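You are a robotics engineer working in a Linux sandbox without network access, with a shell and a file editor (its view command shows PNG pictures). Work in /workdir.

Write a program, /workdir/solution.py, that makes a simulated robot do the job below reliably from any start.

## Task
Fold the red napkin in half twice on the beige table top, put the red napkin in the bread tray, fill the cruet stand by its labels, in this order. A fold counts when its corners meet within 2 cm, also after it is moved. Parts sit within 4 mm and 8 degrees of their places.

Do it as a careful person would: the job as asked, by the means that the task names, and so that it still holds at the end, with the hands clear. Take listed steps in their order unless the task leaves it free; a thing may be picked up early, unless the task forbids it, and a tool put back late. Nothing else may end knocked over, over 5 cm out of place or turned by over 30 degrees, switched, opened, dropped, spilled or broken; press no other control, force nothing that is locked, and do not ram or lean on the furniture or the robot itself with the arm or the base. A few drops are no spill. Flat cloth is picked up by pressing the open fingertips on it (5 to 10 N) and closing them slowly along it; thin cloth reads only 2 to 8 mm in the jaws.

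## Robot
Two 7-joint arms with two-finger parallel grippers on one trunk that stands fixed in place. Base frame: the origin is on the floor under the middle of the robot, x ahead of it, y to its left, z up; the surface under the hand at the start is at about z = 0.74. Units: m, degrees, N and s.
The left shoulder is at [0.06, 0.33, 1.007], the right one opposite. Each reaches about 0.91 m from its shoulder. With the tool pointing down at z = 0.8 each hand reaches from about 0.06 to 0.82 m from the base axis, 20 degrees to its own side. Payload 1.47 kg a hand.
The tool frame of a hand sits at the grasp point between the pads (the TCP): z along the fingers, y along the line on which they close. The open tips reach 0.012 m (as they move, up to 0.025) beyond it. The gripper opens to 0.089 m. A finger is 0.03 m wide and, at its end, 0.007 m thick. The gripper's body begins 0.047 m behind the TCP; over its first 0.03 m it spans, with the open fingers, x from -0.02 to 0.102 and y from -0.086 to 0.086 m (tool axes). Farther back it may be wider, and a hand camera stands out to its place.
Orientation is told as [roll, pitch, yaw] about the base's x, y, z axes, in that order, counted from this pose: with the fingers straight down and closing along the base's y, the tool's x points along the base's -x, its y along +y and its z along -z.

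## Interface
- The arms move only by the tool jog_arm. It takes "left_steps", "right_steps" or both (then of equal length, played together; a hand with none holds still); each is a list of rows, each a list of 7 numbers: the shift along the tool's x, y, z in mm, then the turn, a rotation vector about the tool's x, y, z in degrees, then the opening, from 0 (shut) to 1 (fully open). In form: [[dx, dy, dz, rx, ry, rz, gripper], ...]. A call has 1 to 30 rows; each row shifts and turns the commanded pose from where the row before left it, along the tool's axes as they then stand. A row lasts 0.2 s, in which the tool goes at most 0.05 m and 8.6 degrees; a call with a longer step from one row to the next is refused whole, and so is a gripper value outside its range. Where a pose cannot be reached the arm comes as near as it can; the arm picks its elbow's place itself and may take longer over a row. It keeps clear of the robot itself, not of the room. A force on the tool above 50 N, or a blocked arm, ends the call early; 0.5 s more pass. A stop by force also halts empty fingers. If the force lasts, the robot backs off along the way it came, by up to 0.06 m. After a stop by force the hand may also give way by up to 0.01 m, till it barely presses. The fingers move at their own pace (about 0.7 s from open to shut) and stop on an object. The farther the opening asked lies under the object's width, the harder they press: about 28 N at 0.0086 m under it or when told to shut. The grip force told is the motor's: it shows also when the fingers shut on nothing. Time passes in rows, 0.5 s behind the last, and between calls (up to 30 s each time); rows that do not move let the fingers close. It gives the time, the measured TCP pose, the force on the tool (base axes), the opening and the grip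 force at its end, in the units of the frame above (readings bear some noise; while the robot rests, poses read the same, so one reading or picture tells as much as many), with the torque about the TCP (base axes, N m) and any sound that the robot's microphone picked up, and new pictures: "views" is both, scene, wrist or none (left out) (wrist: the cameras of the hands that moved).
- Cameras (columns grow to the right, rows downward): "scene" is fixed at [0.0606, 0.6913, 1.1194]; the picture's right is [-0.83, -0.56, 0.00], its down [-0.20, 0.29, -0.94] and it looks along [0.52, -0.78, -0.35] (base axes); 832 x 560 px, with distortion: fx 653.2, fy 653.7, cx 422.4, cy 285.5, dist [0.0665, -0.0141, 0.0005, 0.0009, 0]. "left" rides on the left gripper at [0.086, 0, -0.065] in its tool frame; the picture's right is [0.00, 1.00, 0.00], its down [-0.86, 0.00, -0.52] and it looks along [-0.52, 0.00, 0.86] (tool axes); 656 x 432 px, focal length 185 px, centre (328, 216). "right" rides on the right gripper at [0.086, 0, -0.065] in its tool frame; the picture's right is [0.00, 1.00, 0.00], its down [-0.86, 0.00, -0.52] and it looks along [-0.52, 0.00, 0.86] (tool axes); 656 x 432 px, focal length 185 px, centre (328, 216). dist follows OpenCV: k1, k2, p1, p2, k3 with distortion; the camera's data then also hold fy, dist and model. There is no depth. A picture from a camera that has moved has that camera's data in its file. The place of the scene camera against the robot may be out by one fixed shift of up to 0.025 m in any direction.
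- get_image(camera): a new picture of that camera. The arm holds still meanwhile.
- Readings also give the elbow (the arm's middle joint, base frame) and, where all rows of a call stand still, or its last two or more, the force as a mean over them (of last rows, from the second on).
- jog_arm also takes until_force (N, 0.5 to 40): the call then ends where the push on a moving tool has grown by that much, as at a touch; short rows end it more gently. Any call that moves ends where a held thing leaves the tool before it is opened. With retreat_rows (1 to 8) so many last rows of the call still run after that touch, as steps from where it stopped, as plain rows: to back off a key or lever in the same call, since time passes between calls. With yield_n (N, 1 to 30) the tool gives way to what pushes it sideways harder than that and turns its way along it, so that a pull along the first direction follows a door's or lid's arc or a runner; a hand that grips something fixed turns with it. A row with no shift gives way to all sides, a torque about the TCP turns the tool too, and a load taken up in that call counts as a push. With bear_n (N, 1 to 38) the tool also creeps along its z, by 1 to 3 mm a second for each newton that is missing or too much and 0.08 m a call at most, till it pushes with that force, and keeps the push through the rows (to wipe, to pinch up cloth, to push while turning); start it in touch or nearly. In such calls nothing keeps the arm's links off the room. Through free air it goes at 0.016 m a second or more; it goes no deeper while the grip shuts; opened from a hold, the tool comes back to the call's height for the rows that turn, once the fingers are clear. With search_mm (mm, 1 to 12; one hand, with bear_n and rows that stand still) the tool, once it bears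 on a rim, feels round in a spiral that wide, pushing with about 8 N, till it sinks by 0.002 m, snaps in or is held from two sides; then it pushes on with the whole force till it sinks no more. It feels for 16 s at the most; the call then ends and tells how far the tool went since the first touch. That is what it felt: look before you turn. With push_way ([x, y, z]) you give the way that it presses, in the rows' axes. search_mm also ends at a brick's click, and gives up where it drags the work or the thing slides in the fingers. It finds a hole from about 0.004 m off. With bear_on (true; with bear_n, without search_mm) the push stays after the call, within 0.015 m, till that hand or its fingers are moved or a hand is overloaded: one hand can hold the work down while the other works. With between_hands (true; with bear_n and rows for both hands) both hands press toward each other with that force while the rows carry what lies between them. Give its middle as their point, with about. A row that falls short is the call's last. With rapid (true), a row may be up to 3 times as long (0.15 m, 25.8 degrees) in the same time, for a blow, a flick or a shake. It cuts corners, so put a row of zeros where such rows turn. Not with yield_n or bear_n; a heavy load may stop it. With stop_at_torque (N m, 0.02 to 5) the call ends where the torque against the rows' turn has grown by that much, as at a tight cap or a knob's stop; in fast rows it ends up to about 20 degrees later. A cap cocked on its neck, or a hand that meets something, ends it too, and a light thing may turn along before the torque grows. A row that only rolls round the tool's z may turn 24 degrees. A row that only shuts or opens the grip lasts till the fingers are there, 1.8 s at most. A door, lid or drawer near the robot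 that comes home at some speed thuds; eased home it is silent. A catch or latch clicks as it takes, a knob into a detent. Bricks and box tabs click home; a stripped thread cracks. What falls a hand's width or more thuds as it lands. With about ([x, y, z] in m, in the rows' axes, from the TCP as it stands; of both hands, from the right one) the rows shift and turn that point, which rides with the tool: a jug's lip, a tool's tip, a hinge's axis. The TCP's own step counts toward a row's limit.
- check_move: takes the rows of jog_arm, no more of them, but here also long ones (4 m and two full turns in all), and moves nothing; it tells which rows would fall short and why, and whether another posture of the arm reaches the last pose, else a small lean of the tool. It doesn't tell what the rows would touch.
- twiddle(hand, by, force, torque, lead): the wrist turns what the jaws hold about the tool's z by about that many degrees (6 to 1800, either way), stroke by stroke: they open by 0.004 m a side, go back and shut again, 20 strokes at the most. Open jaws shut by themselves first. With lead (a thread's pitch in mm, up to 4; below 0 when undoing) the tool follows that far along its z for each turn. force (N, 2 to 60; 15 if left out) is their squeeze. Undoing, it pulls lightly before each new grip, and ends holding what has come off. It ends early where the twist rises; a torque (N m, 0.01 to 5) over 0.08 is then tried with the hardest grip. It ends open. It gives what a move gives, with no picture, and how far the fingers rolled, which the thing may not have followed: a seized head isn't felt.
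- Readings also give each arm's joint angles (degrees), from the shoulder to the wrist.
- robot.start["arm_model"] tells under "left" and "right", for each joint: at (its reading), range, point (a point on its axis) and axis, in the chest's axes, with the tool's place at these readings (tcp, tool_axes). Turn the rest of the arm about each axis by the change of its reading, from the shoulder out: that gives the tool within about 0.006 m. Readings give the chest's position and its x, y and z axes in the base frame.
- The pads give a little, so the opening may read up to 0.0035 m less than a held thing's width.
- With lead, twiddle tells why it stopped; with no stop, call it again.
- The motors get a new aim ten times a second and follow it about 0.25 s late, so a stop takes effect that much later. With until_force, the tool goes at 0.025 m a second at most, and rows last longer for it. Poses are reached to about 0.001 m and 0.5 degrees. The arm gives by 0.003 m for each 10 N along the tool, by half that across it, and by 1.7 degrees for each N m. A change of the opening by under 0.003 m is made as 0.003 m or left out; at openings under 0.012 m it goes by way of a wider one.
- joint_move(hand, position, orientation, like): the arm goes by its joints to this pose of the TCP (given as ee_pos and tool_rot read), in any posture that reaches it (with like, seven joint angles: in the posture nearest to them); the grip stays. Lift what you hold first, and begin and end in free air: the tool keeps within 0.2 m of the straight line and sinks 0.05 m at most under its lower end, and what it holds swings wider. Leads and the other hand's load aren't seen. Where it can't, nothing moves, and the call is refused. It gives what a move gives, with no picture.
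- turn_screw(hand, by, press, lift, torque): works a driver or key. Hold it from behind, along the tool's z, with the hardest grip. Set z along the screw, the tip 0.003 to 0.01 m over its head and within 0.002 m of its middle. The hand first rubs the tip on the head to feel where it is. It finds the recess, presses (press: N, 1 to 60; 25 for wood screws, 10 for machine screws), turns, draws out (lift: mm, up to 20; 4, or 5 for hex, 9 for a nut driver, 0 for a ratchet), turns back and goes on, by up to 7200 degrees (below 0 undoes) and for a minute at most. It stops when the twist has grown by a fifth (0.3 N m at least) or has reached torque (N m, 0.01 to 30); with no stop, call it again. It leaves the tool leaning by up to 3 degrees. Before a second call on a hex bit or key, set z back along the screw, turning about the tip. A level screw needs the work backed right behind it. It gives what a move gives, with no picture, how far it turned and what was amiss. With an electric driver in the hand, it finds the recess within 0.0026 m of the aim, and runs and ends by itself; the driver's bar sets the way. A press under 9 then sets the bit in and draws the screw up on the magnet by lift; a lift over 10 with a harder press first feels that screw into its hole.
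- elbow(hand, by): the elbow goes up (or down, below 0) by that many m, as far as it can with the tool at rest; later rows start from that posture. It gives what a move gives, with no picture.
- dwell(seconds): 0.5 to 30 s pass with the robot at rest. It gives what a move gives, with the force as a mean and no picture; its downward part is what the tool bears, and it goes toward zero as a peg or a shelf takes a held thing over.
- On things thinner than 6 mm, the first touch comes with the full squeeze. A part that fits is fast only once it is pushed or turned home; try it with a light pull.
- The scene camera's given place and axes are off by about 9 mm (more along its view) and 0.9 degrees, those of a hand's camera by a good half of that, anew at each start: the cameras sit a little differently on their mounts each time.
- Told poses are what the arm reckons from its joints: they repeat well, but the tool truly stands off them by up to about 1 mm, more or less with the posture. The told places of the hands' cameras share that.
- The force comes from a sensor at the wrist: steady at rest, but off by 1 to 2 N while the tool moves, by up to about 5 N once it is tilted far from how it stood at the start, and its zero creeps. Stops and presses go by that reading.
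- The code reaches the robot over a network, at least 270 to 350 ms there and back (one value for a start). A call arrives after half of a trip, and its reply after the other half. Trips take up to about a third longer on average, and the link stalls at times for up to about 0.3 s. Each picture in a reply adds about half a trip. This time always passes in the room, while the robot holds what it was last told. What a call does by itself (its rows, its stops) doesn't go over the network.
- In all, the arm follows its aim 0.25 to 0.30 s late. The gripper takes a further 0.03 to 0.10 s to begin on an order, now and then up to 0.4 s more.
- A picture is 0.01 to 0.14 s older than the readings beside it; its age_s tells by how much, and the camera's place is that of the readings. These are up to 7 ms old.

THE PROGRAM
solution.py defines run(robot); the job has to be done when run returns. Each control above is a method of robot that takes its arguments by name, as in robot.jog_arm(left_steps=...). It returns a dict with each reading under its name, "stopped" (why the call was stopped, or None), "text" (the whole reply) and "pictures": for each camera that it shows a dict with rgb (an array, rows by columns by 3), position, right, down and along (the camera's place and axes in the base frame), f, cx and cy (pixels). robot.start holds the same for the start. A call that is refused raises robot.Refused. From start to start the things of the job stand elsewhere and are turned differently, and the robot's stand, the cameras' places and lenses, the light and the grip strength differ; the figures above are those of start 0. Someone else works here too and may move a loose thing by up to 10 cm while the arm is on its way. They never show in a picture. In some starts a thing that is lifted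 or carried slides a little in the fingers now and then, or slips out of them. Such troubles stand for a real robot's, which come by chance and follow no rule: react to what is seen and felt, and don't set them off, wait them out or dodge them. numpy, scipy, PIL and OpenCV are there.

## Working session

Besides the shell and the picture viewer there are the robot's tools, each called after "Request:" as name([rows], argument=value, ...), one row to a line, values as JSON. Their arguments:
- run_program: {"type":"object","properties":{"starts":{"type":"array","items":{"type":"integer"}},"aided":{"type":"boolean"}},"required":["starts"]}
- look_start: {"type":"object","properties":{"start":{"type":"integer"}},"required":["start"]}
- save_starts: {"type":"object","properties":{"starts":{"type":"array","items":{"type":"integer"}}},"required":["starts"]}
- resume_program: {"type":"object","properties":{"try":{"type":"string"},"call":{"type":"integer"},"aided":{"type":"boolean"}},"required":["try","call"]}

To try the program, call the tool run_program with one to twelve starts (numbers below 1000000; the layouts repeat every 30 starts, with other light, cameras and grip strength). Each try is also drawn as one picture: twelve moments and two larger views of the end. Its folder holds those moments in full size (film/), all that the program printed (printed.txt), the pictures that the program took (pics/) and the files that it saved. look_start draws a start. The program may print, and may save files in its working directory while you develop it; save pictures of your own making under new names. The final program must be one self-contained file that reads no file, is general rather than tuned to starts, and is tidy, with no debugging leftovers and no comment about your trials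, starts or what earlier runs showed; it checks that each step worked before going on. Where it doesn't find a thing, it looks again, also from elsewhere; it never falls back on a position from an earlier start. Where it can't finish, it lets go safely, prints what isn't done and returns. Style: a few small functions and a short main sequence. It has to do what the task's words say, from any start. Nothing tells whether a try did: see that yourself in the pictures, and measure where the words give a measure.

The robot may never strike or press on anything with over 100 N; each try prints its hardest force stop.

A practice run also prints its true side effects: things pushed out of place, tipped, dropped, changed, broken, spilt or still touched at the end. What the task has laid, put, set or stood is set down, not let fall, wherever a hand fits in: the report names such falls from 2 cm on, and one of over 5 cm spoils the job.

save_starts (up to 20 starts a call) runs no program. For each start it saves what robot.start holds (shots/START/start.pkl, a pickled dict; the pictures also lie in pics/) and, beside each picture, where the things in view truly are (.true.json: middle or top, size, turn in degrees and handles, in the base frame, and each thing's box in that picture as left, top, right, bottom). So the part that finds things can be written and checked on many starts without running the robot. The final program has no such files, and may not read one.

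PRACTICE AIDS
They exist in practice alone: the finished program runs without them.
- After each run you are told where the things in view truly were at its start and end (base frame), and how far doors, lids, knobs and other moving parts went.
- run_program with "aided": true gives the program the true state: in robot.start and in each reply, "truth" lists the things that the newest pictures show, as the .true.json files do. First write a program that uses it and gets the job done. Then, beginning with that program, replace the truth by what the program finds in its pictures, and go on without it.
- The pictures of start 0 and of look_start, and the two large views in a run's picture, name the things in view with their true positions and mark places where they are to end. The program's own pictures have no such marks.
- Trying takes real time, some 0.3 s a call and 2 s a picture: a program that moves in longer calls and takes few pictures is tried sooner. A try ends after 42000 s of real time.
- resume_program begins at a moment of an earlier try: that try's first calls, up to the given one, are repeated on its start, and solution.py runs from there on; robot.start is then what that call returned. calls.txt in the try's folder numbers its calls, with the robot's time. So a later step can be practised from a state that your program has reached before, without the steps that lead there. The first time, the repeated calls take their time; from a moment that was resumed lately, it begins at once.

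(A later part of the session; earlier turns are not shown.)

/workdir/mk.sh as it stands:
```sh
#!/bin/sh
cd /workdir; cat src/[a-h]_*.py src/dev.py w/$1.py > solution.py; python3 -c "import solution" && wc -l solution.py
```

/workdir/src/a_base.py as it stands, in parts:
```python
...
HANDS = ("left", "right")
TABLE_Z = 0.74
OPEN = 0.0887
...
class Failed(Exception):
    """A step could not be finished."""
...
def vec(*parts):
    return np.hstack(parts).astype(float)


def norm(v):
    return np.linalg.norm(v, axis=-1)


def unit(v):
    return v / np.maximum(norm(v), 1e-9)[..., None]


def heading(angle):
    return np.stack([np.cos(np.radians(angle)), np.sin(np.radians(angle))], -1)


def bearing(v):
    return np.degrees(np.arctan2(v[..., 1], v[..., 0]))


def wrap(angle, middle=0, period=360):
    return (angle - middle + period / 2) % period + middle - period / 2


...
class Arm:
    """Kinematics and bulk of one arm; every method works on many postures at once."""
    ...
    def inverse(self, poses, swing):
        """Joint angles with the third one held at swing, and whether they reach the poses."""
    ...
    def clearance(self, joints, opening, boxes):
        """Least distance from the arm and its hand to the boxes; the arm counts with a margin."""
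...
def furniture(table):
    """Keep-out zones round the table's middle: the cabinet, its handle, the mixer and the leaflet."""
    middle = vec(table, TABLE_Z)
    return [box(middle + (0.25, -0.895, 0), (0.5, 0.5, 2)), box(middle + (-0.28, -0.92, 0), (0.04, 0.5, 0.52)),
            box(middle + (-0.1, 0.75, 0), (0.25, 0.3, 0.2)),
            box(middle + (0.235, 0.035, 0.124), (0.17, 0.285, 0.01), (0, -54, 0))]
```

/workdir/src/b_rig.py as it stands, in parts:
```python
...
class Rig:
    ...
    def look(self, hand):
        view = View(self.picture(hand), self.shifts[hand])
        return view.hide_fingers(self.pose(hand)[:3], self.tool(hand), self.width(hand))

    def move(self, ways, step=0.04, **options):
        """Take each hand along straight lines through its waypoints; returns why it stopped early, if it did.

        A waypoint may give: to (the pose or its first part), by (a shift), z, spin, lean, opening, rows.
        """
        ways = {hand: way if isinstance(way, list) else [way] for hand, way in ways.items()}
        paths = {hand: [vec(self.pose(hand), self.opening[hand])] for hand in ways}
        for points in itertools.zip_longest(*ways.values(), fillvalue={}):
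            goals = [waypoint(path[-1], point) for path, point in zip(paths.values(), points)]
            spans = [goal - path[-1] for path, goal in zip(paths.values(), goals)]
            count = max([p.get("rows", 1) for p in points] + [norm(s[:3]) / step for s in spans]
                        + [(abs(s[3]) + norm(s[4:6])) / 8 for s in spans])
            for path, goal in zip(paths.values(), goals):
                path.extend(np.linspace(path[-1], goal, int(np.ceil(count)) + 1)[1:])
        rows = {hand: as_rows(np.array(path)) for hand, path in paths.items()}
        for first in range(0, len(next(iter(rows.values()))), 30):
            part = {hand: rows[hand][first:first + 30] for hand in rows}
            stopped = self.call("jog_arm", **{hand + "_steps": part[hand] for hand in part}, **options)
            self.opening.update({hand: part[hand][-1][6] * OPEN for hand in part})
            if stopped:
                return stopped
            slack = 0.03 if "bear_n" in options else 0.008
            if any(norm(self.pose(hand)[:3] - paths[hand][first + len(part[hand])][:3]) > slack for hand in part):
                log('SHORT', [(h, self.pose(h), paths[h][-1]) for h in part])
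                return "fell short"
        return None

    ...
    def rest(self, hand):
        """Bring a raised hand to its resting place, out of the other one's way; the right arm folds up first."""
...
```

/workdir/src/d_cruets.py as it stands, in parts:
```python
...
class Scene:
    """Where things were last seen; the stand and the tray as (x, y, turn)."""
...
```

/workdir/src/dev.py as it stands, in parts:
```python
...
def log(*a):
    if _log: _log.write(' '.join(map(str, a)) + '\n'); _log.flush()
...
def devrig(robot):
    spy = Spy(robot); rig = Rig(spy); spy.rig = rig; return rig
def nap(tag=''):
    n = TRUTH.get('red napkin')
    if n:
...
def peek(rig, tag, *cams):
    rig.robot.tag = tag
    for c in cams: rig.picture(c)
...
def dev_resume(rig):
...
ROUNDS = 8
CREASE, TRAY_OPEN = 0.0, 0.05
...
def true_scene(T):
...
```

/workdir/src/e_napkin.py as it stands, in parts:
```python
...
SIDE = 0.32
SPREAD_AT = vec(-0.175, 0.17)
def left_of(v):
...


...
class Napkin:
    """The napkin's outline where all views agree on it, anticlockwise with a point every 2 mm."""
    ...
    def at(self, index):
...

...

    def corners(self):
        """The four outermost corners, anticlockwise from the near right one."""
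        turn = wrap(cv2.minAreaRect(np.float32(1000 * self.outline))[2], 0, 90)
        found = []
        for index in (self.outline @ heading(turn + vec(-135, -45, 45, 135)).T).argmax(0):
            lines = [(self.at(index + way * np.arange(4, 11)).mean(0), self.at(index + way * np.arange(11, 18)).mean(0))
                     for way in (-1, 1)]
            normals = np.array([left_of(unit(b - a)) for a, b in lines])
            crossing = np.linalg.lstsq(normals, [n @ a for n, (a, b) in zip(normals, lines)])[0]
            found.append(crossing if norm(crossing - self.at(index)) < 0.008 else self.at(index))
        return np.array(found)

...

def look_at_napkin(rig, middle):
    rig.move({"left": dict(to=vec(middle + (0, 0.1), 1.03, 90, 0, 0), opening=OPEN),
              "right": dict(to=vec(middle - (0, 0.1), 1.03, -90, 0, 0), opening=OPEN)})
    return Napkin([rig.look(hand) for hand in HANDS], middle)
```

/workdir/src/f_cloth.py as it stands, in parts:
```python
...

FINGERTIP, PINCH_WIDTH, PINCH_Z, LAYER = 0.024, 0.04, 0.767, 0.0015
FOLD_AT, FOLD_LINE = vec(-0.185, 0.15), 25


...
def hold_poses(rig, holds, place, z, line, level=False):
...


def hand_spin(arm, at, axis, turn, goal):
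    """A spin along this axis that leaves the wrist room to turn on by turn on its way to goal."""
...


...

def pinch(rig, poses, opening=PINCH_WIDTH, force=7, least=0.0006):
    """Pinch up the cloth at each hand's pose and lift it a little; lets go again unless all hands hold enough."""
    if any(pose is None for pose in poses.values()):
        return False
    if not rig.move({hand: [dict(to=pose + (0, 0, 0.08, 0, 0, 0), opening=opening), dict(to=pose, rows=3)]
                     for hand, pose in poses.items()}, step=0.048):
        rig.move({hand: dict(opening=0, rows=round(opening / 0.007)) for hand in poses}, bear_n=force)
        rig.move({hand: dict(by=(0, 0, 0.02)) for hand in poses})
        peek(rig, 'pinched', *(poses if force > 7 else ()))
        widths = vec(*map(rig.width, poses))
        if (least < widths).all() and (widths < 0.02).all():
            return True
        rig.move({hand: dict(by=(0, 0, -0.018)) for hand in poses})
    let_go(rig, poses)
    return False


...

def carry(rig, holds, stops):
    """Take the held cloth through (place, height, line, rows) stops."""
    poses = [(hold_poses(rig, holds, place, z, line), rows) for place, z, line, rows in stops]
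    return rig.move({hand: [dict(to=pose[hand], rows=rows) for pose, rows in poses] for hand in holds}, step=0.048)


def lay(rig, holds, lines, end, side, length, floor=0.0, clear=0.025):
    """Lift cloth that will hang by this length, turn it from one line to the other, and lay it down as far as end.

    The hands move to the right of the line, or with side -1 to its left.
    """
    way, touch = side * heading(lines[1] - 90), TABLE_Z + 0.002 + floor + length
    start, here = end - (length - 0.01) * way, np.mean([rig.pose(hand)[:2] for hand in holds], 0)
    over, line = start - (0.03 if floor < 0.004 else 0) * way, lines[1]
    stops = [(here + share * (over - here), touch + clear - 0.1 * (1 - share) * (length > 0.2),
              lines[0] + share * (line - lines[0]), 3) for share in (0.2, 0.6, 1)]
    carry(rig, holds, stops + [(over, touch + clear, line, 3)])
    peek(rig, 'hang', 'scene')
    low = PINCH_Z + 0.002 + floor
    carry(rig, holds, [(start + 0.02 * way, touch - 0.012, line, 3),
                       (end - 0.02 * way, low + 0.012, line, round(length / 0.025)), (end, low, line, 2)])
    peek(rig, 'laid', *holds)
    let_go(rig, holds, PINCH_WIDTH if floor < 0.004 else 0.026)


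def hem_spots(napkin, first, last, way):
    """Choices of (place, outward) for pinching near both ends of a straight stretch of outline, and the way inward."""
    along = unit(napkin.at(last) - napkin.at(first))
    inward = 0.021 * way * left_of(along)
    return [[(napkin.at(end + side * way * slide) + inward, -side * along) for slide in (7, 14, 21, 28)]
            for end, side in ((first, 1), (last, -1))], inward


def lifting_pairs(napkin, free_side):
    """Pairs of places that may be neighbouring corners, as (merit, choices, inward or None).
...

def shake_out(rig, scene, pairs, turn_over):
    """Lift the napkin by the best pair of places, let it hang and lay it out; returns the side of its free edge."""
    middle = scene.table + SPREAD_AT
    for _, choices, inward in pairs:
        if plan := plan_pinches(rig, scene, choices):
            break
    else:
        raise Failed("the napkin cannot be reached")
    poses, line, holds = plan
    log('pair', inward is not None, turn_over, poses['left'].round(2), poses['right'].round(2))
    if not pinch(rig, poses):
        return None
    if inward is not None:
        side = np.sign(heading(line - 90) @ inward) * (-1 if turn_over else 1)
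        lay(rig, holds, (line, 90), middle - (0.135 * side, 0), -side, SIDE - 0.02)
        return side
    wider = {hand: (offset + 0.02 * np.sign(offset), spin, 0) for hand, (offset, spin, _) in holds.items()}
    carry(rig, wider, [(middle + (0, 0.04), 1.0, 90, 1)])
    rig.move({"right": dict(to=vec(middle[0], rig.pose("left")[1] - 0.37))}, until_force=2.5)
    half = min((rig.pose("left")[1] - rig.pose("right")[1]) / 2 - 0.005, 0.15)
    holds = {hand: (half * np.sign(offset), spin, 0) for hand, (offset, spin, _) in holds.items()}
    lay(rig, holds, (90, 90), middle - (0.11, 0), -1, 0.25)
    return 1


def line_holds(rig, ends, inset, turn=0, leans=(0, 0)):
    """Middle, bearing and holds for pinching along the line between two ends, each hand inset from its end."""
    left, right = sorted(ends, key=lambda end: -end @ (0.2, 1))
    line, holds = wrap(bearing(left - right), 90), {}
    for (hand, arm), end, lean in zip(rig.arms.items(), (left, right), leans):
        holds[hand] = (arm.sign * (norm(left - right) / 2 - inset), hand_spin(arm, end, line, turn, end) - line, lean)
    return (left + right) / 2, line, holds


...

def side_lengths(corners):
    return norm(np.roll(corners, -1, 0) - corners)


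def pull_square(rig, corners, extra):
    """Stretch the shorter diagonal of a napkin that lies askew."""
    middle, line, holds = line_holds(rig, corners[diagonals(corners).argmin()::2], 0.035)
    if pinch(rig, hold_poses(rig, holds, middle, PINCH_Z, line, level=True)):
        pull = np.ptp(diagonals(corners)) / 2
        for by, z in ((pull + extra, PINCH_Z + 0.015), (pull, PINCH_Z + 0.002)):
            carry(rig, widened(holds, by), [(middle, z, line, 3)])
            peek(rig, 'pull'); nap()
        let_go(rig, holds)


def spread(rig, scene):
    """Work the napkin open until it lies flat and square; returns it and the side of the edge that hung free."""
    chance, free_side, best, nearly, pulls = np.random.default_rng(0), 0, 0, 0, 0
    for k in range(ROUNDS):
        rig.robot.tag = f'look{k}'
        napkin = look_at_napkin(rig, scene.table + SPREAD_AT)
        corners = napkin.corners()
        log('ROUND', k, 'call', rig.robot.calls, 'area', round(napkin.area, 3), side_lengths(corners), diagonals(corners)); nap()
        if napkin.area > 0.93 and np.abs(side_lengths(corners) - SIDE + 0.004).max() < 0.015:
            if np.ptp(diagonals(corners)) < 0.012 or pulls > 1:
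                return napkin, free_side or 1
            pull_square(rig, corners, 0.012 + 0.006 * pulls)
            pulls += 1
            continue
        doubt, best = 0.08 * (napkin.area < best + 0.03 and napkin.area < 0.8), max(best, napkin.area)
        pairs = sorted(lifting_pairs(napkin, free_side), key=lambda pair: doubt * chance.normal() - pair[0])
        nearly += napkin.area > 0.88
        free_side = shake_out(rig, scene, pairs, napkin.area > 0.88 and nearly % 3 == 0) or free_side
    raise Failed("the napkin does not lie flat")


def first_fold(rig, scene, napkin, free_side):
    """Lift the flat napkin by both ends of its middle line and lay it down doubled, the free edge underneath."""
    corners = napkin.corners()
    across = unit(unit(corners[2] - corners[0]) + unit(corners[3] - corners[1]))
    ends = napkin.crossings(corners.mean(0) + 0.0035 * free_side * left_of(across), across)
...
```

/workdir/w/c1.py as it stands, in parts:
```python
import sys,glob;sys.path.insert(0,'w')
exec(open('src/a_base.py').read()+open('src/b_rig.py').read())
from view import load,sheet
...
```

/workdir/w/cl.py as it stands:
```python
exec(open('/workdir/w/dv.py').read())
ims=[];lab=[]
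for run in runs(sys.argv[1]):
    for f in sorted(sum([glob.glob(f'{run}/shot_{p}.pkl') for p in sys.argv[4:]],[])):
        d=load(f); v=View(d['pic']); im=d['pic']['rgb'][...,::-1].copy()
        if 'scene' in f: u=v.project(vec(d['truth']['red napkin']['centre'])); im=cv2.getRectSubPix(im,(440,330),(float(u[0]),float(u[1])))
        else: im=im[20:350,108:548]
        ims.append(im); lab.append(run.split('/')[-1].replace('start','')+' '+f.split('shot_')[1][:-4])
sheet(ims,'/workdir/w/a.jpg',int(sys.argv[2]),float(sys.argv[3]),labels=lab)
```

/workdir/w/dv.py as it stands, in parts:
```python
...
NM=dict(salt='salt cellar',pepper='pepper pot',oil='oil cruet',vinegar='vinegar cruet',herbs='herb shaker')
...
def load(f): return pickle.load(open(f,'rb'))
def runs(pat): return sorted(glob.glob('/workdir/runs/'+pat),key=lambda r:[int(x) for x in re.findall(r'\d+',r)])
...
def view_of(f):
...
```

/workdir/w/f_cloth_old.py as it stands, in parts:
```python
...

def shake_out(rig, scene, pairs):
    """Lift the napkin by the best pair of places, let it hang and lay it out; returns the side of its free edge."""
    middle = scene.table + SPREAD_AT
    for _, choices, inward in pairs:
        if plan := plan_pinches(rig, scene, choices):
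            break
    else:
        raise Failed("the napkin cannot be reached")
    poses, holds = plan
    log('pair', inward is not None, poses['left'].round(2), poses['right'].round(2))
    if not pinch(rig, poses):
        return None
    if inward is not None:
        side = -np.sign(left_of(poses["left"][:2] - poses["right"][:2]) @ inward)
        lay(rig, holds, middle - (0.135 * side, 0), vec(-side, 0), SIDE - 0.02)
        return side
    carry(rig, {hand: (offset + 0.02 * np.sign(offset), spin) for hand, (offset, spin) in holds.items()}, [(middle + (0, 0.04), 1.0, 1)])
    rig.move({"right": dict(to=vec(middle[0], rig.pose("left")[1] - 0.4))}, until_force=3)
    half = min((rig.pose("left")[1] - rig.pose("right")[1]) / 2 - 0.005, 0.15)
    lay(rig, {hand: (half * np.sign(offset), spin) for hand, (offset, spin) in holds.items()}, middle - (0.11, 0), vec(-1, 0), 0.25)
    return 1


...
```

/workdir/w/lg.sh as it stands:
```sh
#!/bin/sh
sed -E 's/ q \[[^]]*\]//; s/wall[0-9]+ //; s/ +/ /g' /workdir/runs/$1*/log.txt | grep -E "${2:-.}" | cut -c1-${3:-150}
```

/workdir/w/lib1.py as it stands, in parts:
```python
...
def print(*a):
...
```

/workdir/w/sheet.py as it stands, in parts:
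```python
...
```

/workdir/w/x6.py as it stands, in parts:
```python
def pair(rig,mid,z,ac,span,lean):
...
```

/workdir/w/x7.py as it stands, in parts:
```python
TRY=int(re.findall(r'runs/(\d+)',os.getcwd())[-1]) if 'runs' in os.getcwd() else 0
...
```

View /workdir/w/a.jpg

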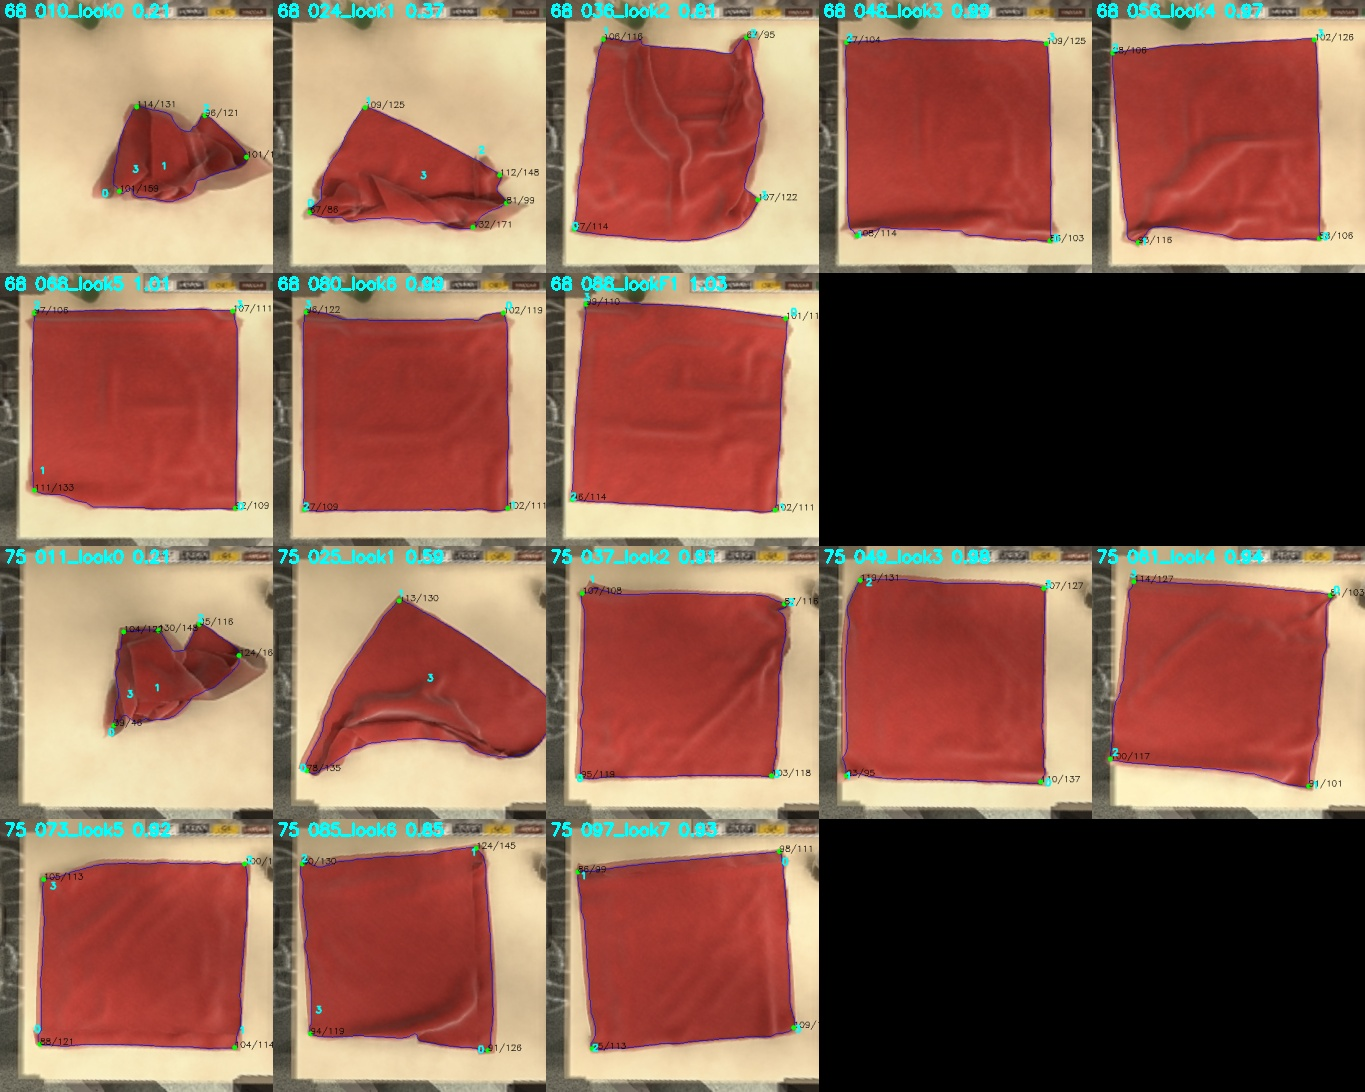

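```bash
cd /workdir; cp src/f_cloth.py w/f_cloth_mid.py; python3 - <<'E'
import re
s=open('src/e_napkin.py').read()
a=s.index('    def corners(self):'); b=s.index('def look_at_napkin')
s=s[:a]+'''    def corner(self, way, among=True):
        """The outermost corner in a direction, where the two edges that lead to it cross."""
        index = np.where(among, self.outline @ way, -np.inf).argmax()
        lines = [(self.at(index + side * np.arange(4, 11)).mean(0), self.at(index + side * np.arange(11, 18)).mean(0))
                 for side in (-1, 1)]
        normals = np.array([left_of(unit(b - a)) for a, b in lines])
        crossing = np.linalg.lstsq(normals, [n @ a for n, (a, b) in zip(normals, lines)])[0]
        return crossing if norm(crossing - self.at(index)) < 0.008 else self.at(index)

    def corners(self):
        """The four outermost corners, anticlockwise from the near right one."""
        turn = wrap(cv2.minAreaRect(np.float32(1000 * self.outline))[2], 0, 90)
        return np.array([self.corner(way) for way in heading(turn + vec(-135, -45, 45, 135))])


'''+s[b:]
open('src/e_napkin.py','w').write(s)

s=open('src/f_cloth.py').read()
s=s.replace('''FINGERTIP, PINCH_WIDTH, PINCH_Z, LAYER = 0.024, 0.04, 0.767, 0.0015
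FOLD_AT, FOLD_LINE = vec(-0.185, 0.15), 25
''','''FINGERTIP, PINCH_WIDTH, PINCH_Z = 0.024, 0.04, 0.767
FOLD_AT, FOLD_LINE = vec(-0.18, 0.175), 25
# For so many layers: opening, pressing force, cloth left outside the pinch, and least thickness in the jaws.
PINCHES = {1: (0.04, 7, 0.001, 0.0006), 2: (0.052, 10, 0.005, 0.0027), 4: (0.06, 10, 0.006, 0.005)}
''')
a=s.index('def pinch(rig'); b=s.index('def carry(rig')
s=s[:a]+'''def pinch(rig, poses, layers=1, outward=vec(0, 0)):
    """Pinch up the cloth at each hand's pose and lift it a little; lets go again unless all hands hold enough.

    At an edge the inner finger stands still, so that the layers are not dragged over each other.
    """
    opening, force, _, least = PINCHES[layers]
    if rig.move({hand: [dict(to=pose + (0, 0, 0.08, 0, 0, 0), opening=opening), dict(to=pose, rows=3)]
                 for hand, pose in poses.items()}, step=0.048):
        rig.move({hand: dict(by=(0, 0, 0.05)) for hand in poses})
        return False
    for _ in range(3):
        gap = max(map(rig.width, poses))
        if gap > 0.015:
            rig.opening.update(dict.fromkeys(poses, gap))
            shut = dict(opening=0, by=vec(outward * (0.003 - gap / 2), 0), rows=gap / 0.004)
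            rig.move({hand: [dict(rows=5), shut] for hand in poses}, bear_n=force)
    rig.move({hand: dict(by=(0, 0, 0.02)) for hand in poses})
    peek(rig, 'pinched', *(poses if layers > 1 else ()))
    widths = vec(*map(rig.width, poses))
    if (least < widths).all() and (widths < 0.02).all():
        return True
    rig.move({hand: dict(z=pose[2] + 0.004) for hand, pose in poses.items()})
    let_go(rig, poses, layers, outward)
    return False


def let_go(rig, hands, layers=1, outward=vec(0, 0)):
    """Undo a pinch; at an edge the outer finger strokes the pleat flat."""
    opening = PINCHES[layers][0]
    stroke = dict(opening=opening, by=vec(outward * (opening / 2 - 0.003), 0), rows=opening / 0.005)
    if STROKE[layers]:
        rig.move({hand: [dict(rows=4), stroke] for hand in hands}, bear_n=STROKE[layers])
        rig.move({hand: dict(by=(0, 0, 0.07), rows=3) for hand in hands})
    else:
        rig.move({hand: [stroke, {}, dict(by=(0, 0, 0.07), rows=2)] for hand in hands})


'''+s[b:]
a=s.index('def lay(rig'); b=s.index('def hem_spots')
s=s[:a]+'''def hoist(rig, holds, lines, place, z):
    """Lift the held cloth clear and bring it to hang over a place, turning it from one line to the other."""
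    here = np.mean([rig.pose(hand)[:2] for hand in holds], 0)
    stops = [(here + share * (place - here), z - 0.1 * (1 - share) * (z > 1), lines[0] + share * (lines[1] - lines[0]), 3)
             for share in (0.1, 0.6, 1, 1)]
    carry(rig, holds, stops)
    peek(rig, 'hang', 'scene')


def lay(rig, holds, lines, end, side, length):
    """Lift cloth that will hang by this length and lay it on the table as far as end.

    The hands move to the right of their line, or with side -1 to its left.
    """
    way, touch, line = side * heading(lines[1] - 90), TABLE_Z + 0.002 + length, lines[1]
    start = end - (length - 0.01) * way
    hoist(rig, holds, lines, start - 0.03 * way, touch + 0.025)
    carry(rig, holds, [(start + 0.02 * way, touch - 0.012, line, 3),
                       (end - 0.02 * way, PINCH_Z + 0.014, line, length / 0.025), (end, PINCH_Z + 0.002, line, 2)])
    peek(rig, 'laid', *holds)
    let_go(rig, holds)


'''+s[b:]
a=s.index('def line_holds'); 
s=s[:a]+'''def side_lengths(corners):
    return norm(np.roll(corners, -1, 0) - corners)


def spread(rig, scene):
    """Work the napkin open until it lies flat; returns the corners of the edge to lift it by."""
    chance, free_side, best = np.random.default_rng(0), 0, 0
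    for k in range(ROUNDS):
        rig.robot.tag = f'look{k}'
        napkin = look_at_napkin(rig, scene.table + SPREAD_AT)
        corners = napkin.corners()
        log('ROUND', k, 'call', rig.robot.calls, 'area', round(napkin.area, 3), side_lengths(corners)); nap()
        if (edge := clean_edge(napkin, free_side)) is not None:
            return edge
        doubt, best = 0.08 * (napkin.area < best + 0.03 and napkin.area < 0.8), max(best, napkin.area)
        pairs = sorted(lifting_pairs(napkin, free_side), key=lambda pair: doubt * chance.normal() - pair[0])
        free_side = shake_out(rig, scene, pairs) or free_side
    raise Failed("the napkin does not lie flat")


def edge_holds(rig, ends, goal_line):
    """Bearing of an edge and the holds near both its corners; hands close together lean apart."""
    left, right = sorted(ends, key=lambda end: -end @ (0.2, 1))
    line, span, holds = wrap(bearing(left - right), 90), norm(left - right), {}
    for (hand, arm), end in zip(rig.arms.items(), (left, right)):
        spin = hand_spin(arm, end, line, goal_line - line, end)
        holds[hand] = (arm.sign * (span / 2 - 0.014), spin - line, -6 * arm.sign * (span < 0.2))
    return line, holds


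def widened(holds, by):
    return {hand: (offset + by / 2 * np.sign(offset), spin, lean) for hand, (offset, spin, lean) in holds.items()}


def free_corners(rig, place, way):
    """The two corners that lie ahead of the hands, each as its own hand sees it."""
    found = []
    for hand in HANDS:
        napkin = Napkin([rig.look(hand)], place)
        sideways = unit(rig.pose(hand)[:2] - place)
        found.append(napkin.corner(way + sideways, (napkin.outline - place) @ way > 0.045))
    return np.array(found)


def fold(rig, scene, ends, layers, goal_line):
    """Lift the napkin by an edge, lay its lower half down, and set the held corners on the free ones.

    The edge's ends are given anticlockwise. Returns whether the hands got hold of it.
    """
    opening, _, margin, _ = PINCHES[layers]
    outward, taken = -left_of(unit(ends[1] - ends[0])), margin + opening - 0.003
    line, holds = edge_holds(rig, ends, goal_line)
    poses = hold_poses(rig, holds, ends.mean(0) - (margin + opening / 2) * outward, PINCH_Z, line, level=True)
    if not pinch(rig, poses, layers, outward):
        return False
    side = np.sign(heading(line - 90) @ outward)
    way, swing = side * heading(goal_line - 90), SIDE / 2 - taken
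    crease, upright = scene.table + FOLD_AT - SIDE / 4 * way, PINCH_Z + swing
    taut = widened(holds, 0.004)
    hoist(rig, taut, (line, goal_line), crease + (SIDE / 2 + 0.045) * way, upright + SIDE / 2 + 0.02)
    halfway = crease + 0.55 * swing * way
    carry(rig, taut, [(crease + (SIDE / 2 - 0.005) * way, upright + SIDE / 2 - 0.015, goal_line, 4),
                      (crease - 0.012 * way, upright - 0.005, goal_line, 8),
                      (halfway, PINCH_Z + 0.7 * swing, goal_line, 5)])
    rig.robot.tag = 'half'
    targets = free_corners(rig, halfway, way)
    log('targets', targets.round(3).tolist(), 'span', round(norm(targets[0] - targets[1]), 3), round(norm(ends[0] - ends[1]), 3)); nap('half')
    line = wrap(bearing(targets[0] - targets[1]), goal_line)
    way = side * heading(line - 90)
    holds = widened(holds, min(norm(targets[0] - targets[1]) - norm(ends[0] - ends[1]), 0.004))
    end = targets.mean(0) - taken * way
    carry(rig, holds, [(end - 0.012 * way, PINCH_Z + 0.03, line, 4), (end, PINCH_Z + 0.004, line, 3)])
    peek(rig, 'laid', *holds)
    let_go(rig, holds, layers, way)
    return True


def put_in_tray(rig, scene, ends):
    """Lift the folded napkin by all layers of an edge, nearer to the first of its ends, and lay it in the tray."""
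    opening, _, margin, _ = PINCHES[4]
    along = unit(ends[1] - ends[0])
    outward = left_of(along) * np.sign(left_of(along) @ (ends[0] - scene.table - FOLD_AT))
    line, taken = bearing(outward) + 90, margin + opening - 0.003
    holds = {"left": (-OFFSET * (along @ heading(line)), wrap(line, -60, 180) - line, 0)}
    rig.rest("right")
    poses = hold_poses(rig, holds, ends.mean(0) - (margin + opening / 2) * outward, PINCH_Z + 0.003, line, level=True)
    if not pinch(rig, poses, 4, outward):
        return False
    goal = wrap(scene.tray[2] + 90, line, 180)
    way, length = heading(goal - 90), SIDE / 2 - taken
    end, low = scene.tray[:2] + (SIDE / 4 - taken) * way, PINCH_Z + 0.008
    hoist(rig, holds, (line, goal), end - length * way, low + length + 0.05)
    carry(rig, holds, [(end - length * way, low + length, goal, 3), (end - 0.01 * way, low + 0.015, goal, 6)])
    rig.move({hand: dict(to=pose) for hand, pose in hold_poses(rig, holds, end, low, goal, level=True).items()}, step=0.008)
    peek(rig, 'laid', *holds)
    let_go(rig, holds, 4, way)
    return True
'''
s=s.replace("def shake_out(rig, scene, pairs, turn_over):","def shake_out(rig, scene, pairs):").replace("log('pair', inward is not None, turn_over,","log('pair', inward is not None, False,").replace(" * (-1 if turn_over else 1)","")
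open('src/f_cloth.py','w').write(s)
s=open('src/dev.py').read()
s=re.sub(r"CREASE, TRAY_OPEN = .*\nOPENINGS = .*\n","STROKE = {1: 0, 2: 3, 4: 4}\nOFFSET = 0.025\nTRY = int(re.findall(r'runs/(\\\\d+)', os.getcwd())[-1]) if 'runs' in os.getcwd() else 0\n",s)
open('src/dev.py','w').write(s)
s=open('src/b_rig.py').read()
s=s.replace('slack = 0.03 if "bear_n" in options else 0.008','slack = 0.03 if "bear_n" in options else 0.012')
open('src/b_rig.py','w').write(s)
E
grep -n "TRY =" src/dev.py
cat > w/x8.py <<'E'
def run(robot):
    global OFFSET
    rig=devrig(robot); spy=rig.robot
    try:
        T=dev_resume(rig); sc=true_scene(T); OFFSET=(.025,.0)[TRY%2]; log('VAR',OFFSET)
        put_in_tray(rig,sc,np.array([(.528,.064),(.451,.206)]))
        rig.move({'left':dict(to=vec(sc.tray[:2]+(-.04,0),.93),opening=OPEN)}); peek(rig,'tray','left','scene')
    except Exception: log(traceback.format_exc())
E
./mk.sh x8
cat > w/n7.py <<'E'
# features of near-flat outlines against the true corners
exec(open('w/dv.py').read())
out=[]
for run in runs('0[01]*'):
    s=int(run.split('start')[-1]); L=sorted(glob.glob(f'{run}/shot_*_left_look*.pkl')); R=sorted(glob.glob(f'{run}/shot_*_right_look*.pkl'))
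    if not os.path.exists(f'w/state_{s}.pkl'): continue
    for a,b in zip(L,R):
        try:
            V=[view_of(a),view_of(b)]; tr=V[1].truth; mid=load(f'w/state_{s}.pkl')[0]+SPREAD_AT; n=Napkin(V,mid)
        except Exception as e: continue
        if 'red napkin' in tr: out.append((run.split('/')[-1]+' '+a.split('shot_')[1][:-4],n.area,n.outline,np.array(tr['red napkin']['own_corners']),mid))
pickle.dump(out,open('w/outlines.pkl','wb')); print(len(out))
E
(python3 w/n7.py > w/n7.log 2>&1 &)
```

```text
68:TRY = int(re.findall(r'runs/(\d+)', os.getcwd())[-1]) if 'runs' in os.getcwd() else 0
940 solution.py
```

Request:
resume_program(try="018_start79", call=73, aided=true)

```text
start 79: the program ran to its end; ended at 195 s after 11 calls; force stops 0; side effects: none; picture: runs/022_start79/film.png
truly, at the start (base frame, m): red napkin middle [0.511, 0.116, 0.758], its own corners [[0.42, 0.214, 0.748], [0.493, 0.136, 0.741], [0.626, 0.076, 0.741], [0.464, 0.164, 0.783]], 23% lying open; beige table top top [0.61, -0.05, 0.74], turned -90.0 degrees; set basket top [0.39, -0.221, 0.744], turned -79.0 degrees; salt cellar middle [0.583, -0.351, 0.771], turned 50.0 degrees; pepper pot middle [0.57, -0.226, 0.771], turned 49.0 degrees; oil cruet middle [0.64, -0.311, 0.787], turned 97.0 degrees; vinegar cruet middle [0.652, -0.246, 0.787], turned 121.0 degrees; herb shaker middle [0.739, 0.066, 0.771], turned 113.0 degrees; bread tray middle [0.39, -0.221, 0.757], turned -79.0 degrees; cruet stand middle [0.662, -0.02, 0.752], turned -90.0 degrees
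truly, at the end (base frame, m): red napkin middle [0.438, 0.099, 0.744], its own corners [[0.539, 0.07, 0.747], [0.534, 0.07, 0.748], [0.536, 0.053, 0.747], [0.551, 0.078, 0.741]], 27% lying open; beige table top top [0.61, -0.05, 0.74], turned -90.0 degrees; set basket top [0.39, -0.221, 0.744], turned -79.0 degrees; salt cellar middle [0.583, -0.351, 0.771], turned 50.0 degrees; pepper pot middle [0.57, -0.226, 0.771], turned 49.0 degrees; oil cruet middle [0.64, -0.311, 0.787], turned 97.0 degrees; vinegar cruet middle [0.652, -0.246, 0.787], turned 121.0 degrees; herb shaker middle [0.739, 0.066, 0.771], turned 113.0 degrees; bread tray middle [0.39, -0.221, 0.757], turned -79.0 degrees; cruet stand middle [0.662, -0.02, 0.752], turned -90.0 degrees
truly, parts that move: dough mixer guard turns from 0 (shut) to 80 (open) degrees: 0 at the start, 0 to 0 on the way, 0 at the end; dough mixer speed dial turns from 0 (shut) to 120 (open) degrees: 0 at the start, 0 to 0 on the way, 0 at the end
```

```bash
cd /workdir; cat w/n7.log; for r in 022; do w/lg.sh $r 'NAP|VAR|STOP|SHORT|left|Error' 160; done; python3 w/cl.py '022*' 5 0.7 '*'
```

```text
139
VAR 0.025
#5 t184.1 pinched left [ 0.447 0.083 0.781 -61.1 0.184 -0.127] F [0.0, -0.1, 0.0] w 0.0039
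 NAP pinched [[0.495, 0.052, 0.764], [0.489, 0.049, 0.768], [0.499, 0.037, 0.76], [0.508, 0.061, 0.742]] top 0.788 mm [ 8 16 18 27 31 34]
#11 t194.1 tray left [ 0.351 -0.222 0.929 -61.5 -0.271 0.08 ] F [-0.2, -0.2, 0.1] w 0.0883
 NAP tray [[0.539, 0.07, 0.747], [0.534, 0.07, 0.748], [0.536, 0.053, 0.747], [0.551, 0.078, 0.741]] top 0.759 mm [ 5 16 17 17 20 30]
```

View /workdir/w/a.jpg

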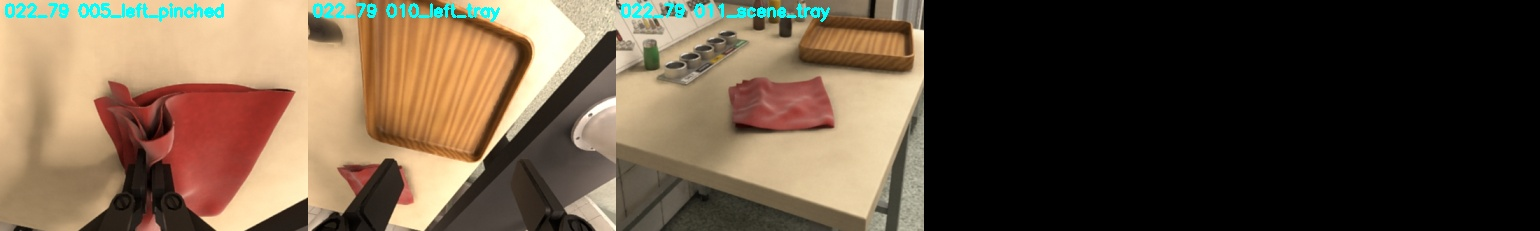

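```bash
cd /workdir; sed -i 's/4: (0.06, 10, 0.006, 0.005)/4: (0.06, 10, 0.006, 0.003)/' src/f_cloth.py; sed -i 's/OFFSET=(.025,.0)\[TRY%2\]/OFFSET=(.035,.02)[TRY%2]; PINCHES[4]=((.07,10,.008,.003),(.06,10,.006,.003))[TRY%2]/' w/x8.py; ./mk.sh x8
cat > w/lay.py <<'E'
import json
def layouts():
    out={}
    for s in range(30):
        th={}
        for f in glob.glob(f'/workdir/shots/{s}/**/*.true.json',recursive=True):
            d=json.load(open(f))
            for t in (d['things'] if isinstance(d,dict) else d): th[t['name']]=t
        if th: out[s]=th
    return out
def scene_of(th):
    T=vec(th['beige table top']['top'][:2]); tr=th.get('bread tray'); st=th['cruet stand']['centre'][:2]
    return Scene(T,vec(st,0)+(.009,0,0),vec(tr['centre'][:2],wrap(tr['yaw'],0,90)),{n:vec(th[NM[n]]['centre'][:2]) for n in NM if NM[n] in th})
E
cat > w/k5.py <<'E'
exec(open('w/dv.py').read()); exec(open('w/lay.py').read())
st=load('shots/0/start.pkl'); arms={h:Arm(st,h) for h in HANDS}
for s,th in layouts().items():
    try: sc=scene_of(th)
    except Exception as e: print(s,'?',e); continue
    line=90+sc.tray[2]; res=[]
    for sw in (0,-20,-40,-60):
        worst=1
        for d,z in ((-.08,.92),(.02,.775),(.08,.92),(-.02,.775)):
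            p=vec(sc.tray[:2]+d*heading(line-90)+(-.066+.015)*heading(line),z,line-180,0,0)
            q,ok=arms['right'].inverse(p[None],sw); worst=min(worst,arms['right'].clearance(q,.06,furniture(sc.table))[0] if ok[0] else -1)
        res.append(round(1000*worst))
    p=vec(sc.tray[:2]+.08*heading(line-90)+.08*heading(line),.92,line,0,0)
    print(s,sc.table,(sc.tray-vec(sc.table,0)).round(2),res,arms['left'].inverse(p[None],0)[1][0])
E
python3 w/k5.py
```

```text
940 solution.py
0 [ 0.66 -0.05] [-0.23 -0.2   1.  ] [-6, -5, -5, -1000] True
1 ? 'cruet stand'
2 [0.61 0.05] [-0.21 -0.14 -2.  ] [-10, -10, -42, -1000] True
3 [ 0.66 -0.05] [-0.2  -0.21 -4.  ] [-21, -20, -18, -28] False
4 [0.66 0.  ] [-0.24 -0.2   2.  ] [-16, -17, -17, -1000] True
5 [ 0.71 -0.05] [-0.19 -0.15  3.  ] [31, 48, 41, 20] True
6 [ 0.66 -0.05] [-0.22 -0.18  9.  ] [15, 17, 6, -34] True
7 [ 0.66 -0.05] [-0.21 -0.2   5.  ] [-6, 0, -10, -29] True
8 [ 0.66 -0.05] [-0.22 -0.2   0.  ] [-7, -6, -5, -1000] True
9 [0.66 0.  ] [-0.22 -0.2   3.  ] [-16, -12, -14, -57] True
10 [0.66 0.  ] [-0.24 -0.2  -1.  ] [-15, -15, -16, -1000] True
11 [ 0.61 -0.05] [ -0.17  -0.2  -10.  ] [-15, -15, -15, -1000] True
12 [ 0.71 -0.05] [-0.2  -0.22 -1.  ] [-26, -21, -13, -24] False
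13 [0.56 0.  ] [-0.14 -0.21  1.  ] [-41, -43, -58, -1000] True
14 [0.56 0.  ] [-0.18 -0.21 -6.  ] [-30, -41, -52, -1000] True
15 [0.66 0.05] [-0.23 -0.2  -3.  ] [-29, -28, -26, -74] True
16 [0.56 0.  ] [-0.23 -0.18  1.  ] [-3, -19, -59, -1000] True
17 ? 'cruet stand'
18 [ 0.61 -0.05] [-0.2  -0.19 19.  ] [3, -3, -20, -1000] True
19 [ 0.61 -0.05] [-0.22 -0.17 11.  ] [20, 15, 3, -1000] True
20 ? 'NoneType' object is not subscriptable
21 ? 'cruet stand'
22 [0.71 0.1 ] [-0.24 -0.13  0.  ] [10, 27, 34, 11] True
23 ? 'cruet stand'
24 [ 0.71 -0.05] [-0.23 -0.21 -2.  ] [-14, -11, -6, -10] False
25 [ 0.61 -0.05] [-0.23 -0.18 -3.  ] [3, 0, -7, -1000] True
26 ? 'cruet stand'
27 ? 'beige table top'
28 [ 0.61 -0.05] [-0.16 -0.23  0.  ] [-28, -26, -33, -64] False
29 [0.56 0.  ] [-0.24 -0.18 -3.  ] [-9, -27, -61, -1000] True
```

Request:
resume_program(try="018_start79", call=73, aided=true)

```text
start 79: the program ran to its end; ended at 203 s after 15 calls; force stops 0; side effects: none; picture: runs/023_start79/film.png
truly, at the start (base frame, m): red napkin middle [0.511, 0.116, 0.758], its own corners [[0.42, 0.214, 0.748], [0.493, 0.136, 0.741], [0.626, 0.076, 0.741], [0.464, 0.164, 0.783]], 23% lying open; beige table top top [0.61, -0.05, 0.74], turned -90.0 degrees; set basket top [0.39, -0.221, 0.744], turned -79.0 degrees; salt cellar middle [0.583, -0.351, 0.771], turned 50.0 degrees; pepper pot middle [0.57, -0.226, 0.771], turned 49.0 degrees; oil cruet middle [0.64, -0.311, 0.787], turned 97.0 degrees; vinegar cruet middle [0.652, -0.246, 0.787], turned 121.0 degrees; herb shaker middle [0.739, 0.066, 0.771], turned 113.0 degrees; bread tray middle [0.39, -0.221, 0.757], turned -79.0 degrees; cruet stand middle [0.662, -0.02, 0.752], turned -90.0 degrees
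truly, at the end (base frame, m): red napkin middle [0.384, -0.223, 0.75], its own corners [[0.472, -0.284, 0.751], [0.479, -0.28, 0.748], [0.455, -0.272, 0.745], [0.475, -0.26, 0.745]], 24% lying open; beige table top top [0.61, -0.05, 0.74], turned -90.0 degrees; set basket top [0.39, -0.221, 0.744], turned -79.0 degrees; salt cellar middle [0.583, -0.351, 0.771], turned 50.0 degrees; pepper pot middle [0.57, -0.226, 0.771], turned 49.0 degrees; oil cruet middle [0.64, -0.311, 0.787], turned 97.0 degrees; vinegar cruet middle [0.652, -0.246, 0.787], turned 121.0 degrees; herb shaker middle [0.739, 0.066, 0.771], turned 113.0 degrees; bread tray middle [0.39, -0.221, 0.757], turned -79.0 degrees; cruet stand middle [0.662, -0.02, 0.752], turned -90.0 degrees
truly, parts that move: dough mixer guard turns from 0 (shut) to 80 (open) degrees: 0 at the start, 0 to 0 on the way, 0 at the end; dough mixer speed dial turns from 0 (shut) to 120 (open) degrees: 0 at the start, 0 to 0 on the way, 0 at the end
```

```bash
cd /workdir; for r in 023; do w/lg.sh $r 'NAP|VAR|STOP|SHORT|left|Error' 160; done; python3 w/cl.py '023*' 5 0.7 '*'
```

```text
VAR 0.02
#5 t184.6 pinched left [ 0.444 0.087 0.782 -61.1 -0.272 0.078] F [-0.1, -0.3, 0.1] w 0.0044
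 NAP pinched [[0.492, 0.052, 0.76], [0.491, 0.065, 0.76], [0.492, 0.03, 0.747], [0.503, 0.051, 0.741]] top 0.787 mm [13 22 24 26 26 37]
#7 t188.8 hang left [ 0.314 -0.256 0.922 -79.198 0.566 -0.299] F [-0.2, -0.1, -0.2] w 0.0044
 NAP hang [[0.347, -0.306, 0.899], [0.35, -0.296, 0.896], [0.34, -0.325, 0.881], [0.357, -0.308, 0.87]] top 0.922 mm [11 26 27 29 31 34]
#10 t193.6 laid left [ 0.41 -0.238 0.775 -79.1 -0.234 0.159] F [-0.2, 0.3, 1.3] w 0.0044
 NAP laid [[0.447, -0.282, 0.763], [0.448, -0.268, 0.761], [0.452, -0.279, 0.752], [0.466, -0.254, 0.752]] top 0.785 mm [12 14 15 25 29 36]
#15 t201.6 tray left [ 0.35 -0.222 0.93 -78.7 -0.02 0.098] F [0.1, -0.2, -0.1] w 0.0888
 NAP tray [[0.472, -0.284, 0.751], [0.479, -0.28, 0.748], [0.455, -0.272, 0.745], [0.475, -0.26, 0.745]] top 0.768 mm [ 9 21 22 23 25 25]
```

View /workdir/w/a.jpg

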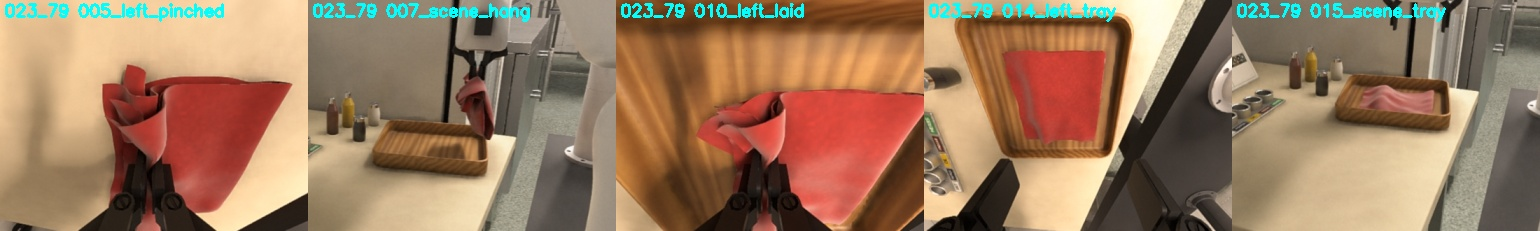

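Request:
resume_program(try="018_start79", call=73, aided=true)

```text
start 79: the program ran to its end; ended at 203 s after 15 calls; force stops 0; side effects: none; picture: runs/024_start79/film.png
truly, at the start (base frame, m): red napkin middle [0.511, 0.116, 0.758], its own corners [[0.42, 0.214, 0.748], [0.493, 0.136, 0.741], [0.626, 0.076, 0.741], [0.464, 0.164, 0.783]], 23% lying open; beige table top top [0.61, -0.05, 0.74], turned -90.0 degrees; set basket top [0.39, -0.221, 0.744], turned -79.0 degrees; salt cellar middle [0.583, -0.351, 0.771], turned 50.0 degrees; pepper pot middle [0.57, -0.226, 0.771], turned 49.0 degrees; oil cruet middle [0.64, -0.311, 0.787], turned 97.0 degrees; vinegar cruet middle [0.652, -0.246, 0.787], turned 121.0 degrees; herb shaker middle [0.739, 0.066, 0.771], turned 113.0 degrees; bread tray middle [0.39, -0.221, 0.757], turned -79.0 degrees; cruet stand middle [0.662, -0.02, 0.752], turned -90.0 degrees
truly, at the end (base frame, m): red napkin middle [0.377, -0.233, 0.749], its own corners [[0.482, -0.278, 0.747], [0.481, -0.281, 0.751], [0.42, -0.294, 0.745], [0.48, -0.248, 0.745]], 25% lying open; beige table top top [0.61, -0.05, 0.74], turned -90.0 degrees; set basket top [0.39, -0.221, 0.744], turned -79.0 degrees; salt cellar middle [0.583, -0.351, 0.771], turned 50.0 degrees; pepper pot middle [0.57, -0.226, 0.771], turned 49.0 degrees; oil cruet middle [0.64, -0.311, 0.787], turned 97.0 degrees; vinegar cruet middle [0.652, -0.246, 0.787], turned 121.0 degrees; herb shaker middle [0.739, 0.066, 0.771], turned 113.0 degrees; bread tray middle [0.39, -0.221, 0.757], turned -79.0 degrees; cruet stand middle [0.662, -0.02, 0.752], turned -90.0 degrees
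truly, parts that move: dough mixer guard turns from 0 (shut) to 80 (open) degrees: 0 at the start, 0 to 0 on the way, 0 at the end; dough mixer speed dial turns from 0 (shut) to 120 (open) degrees: 0 at the start, 0 to 0 on the way, 0 at the end
```

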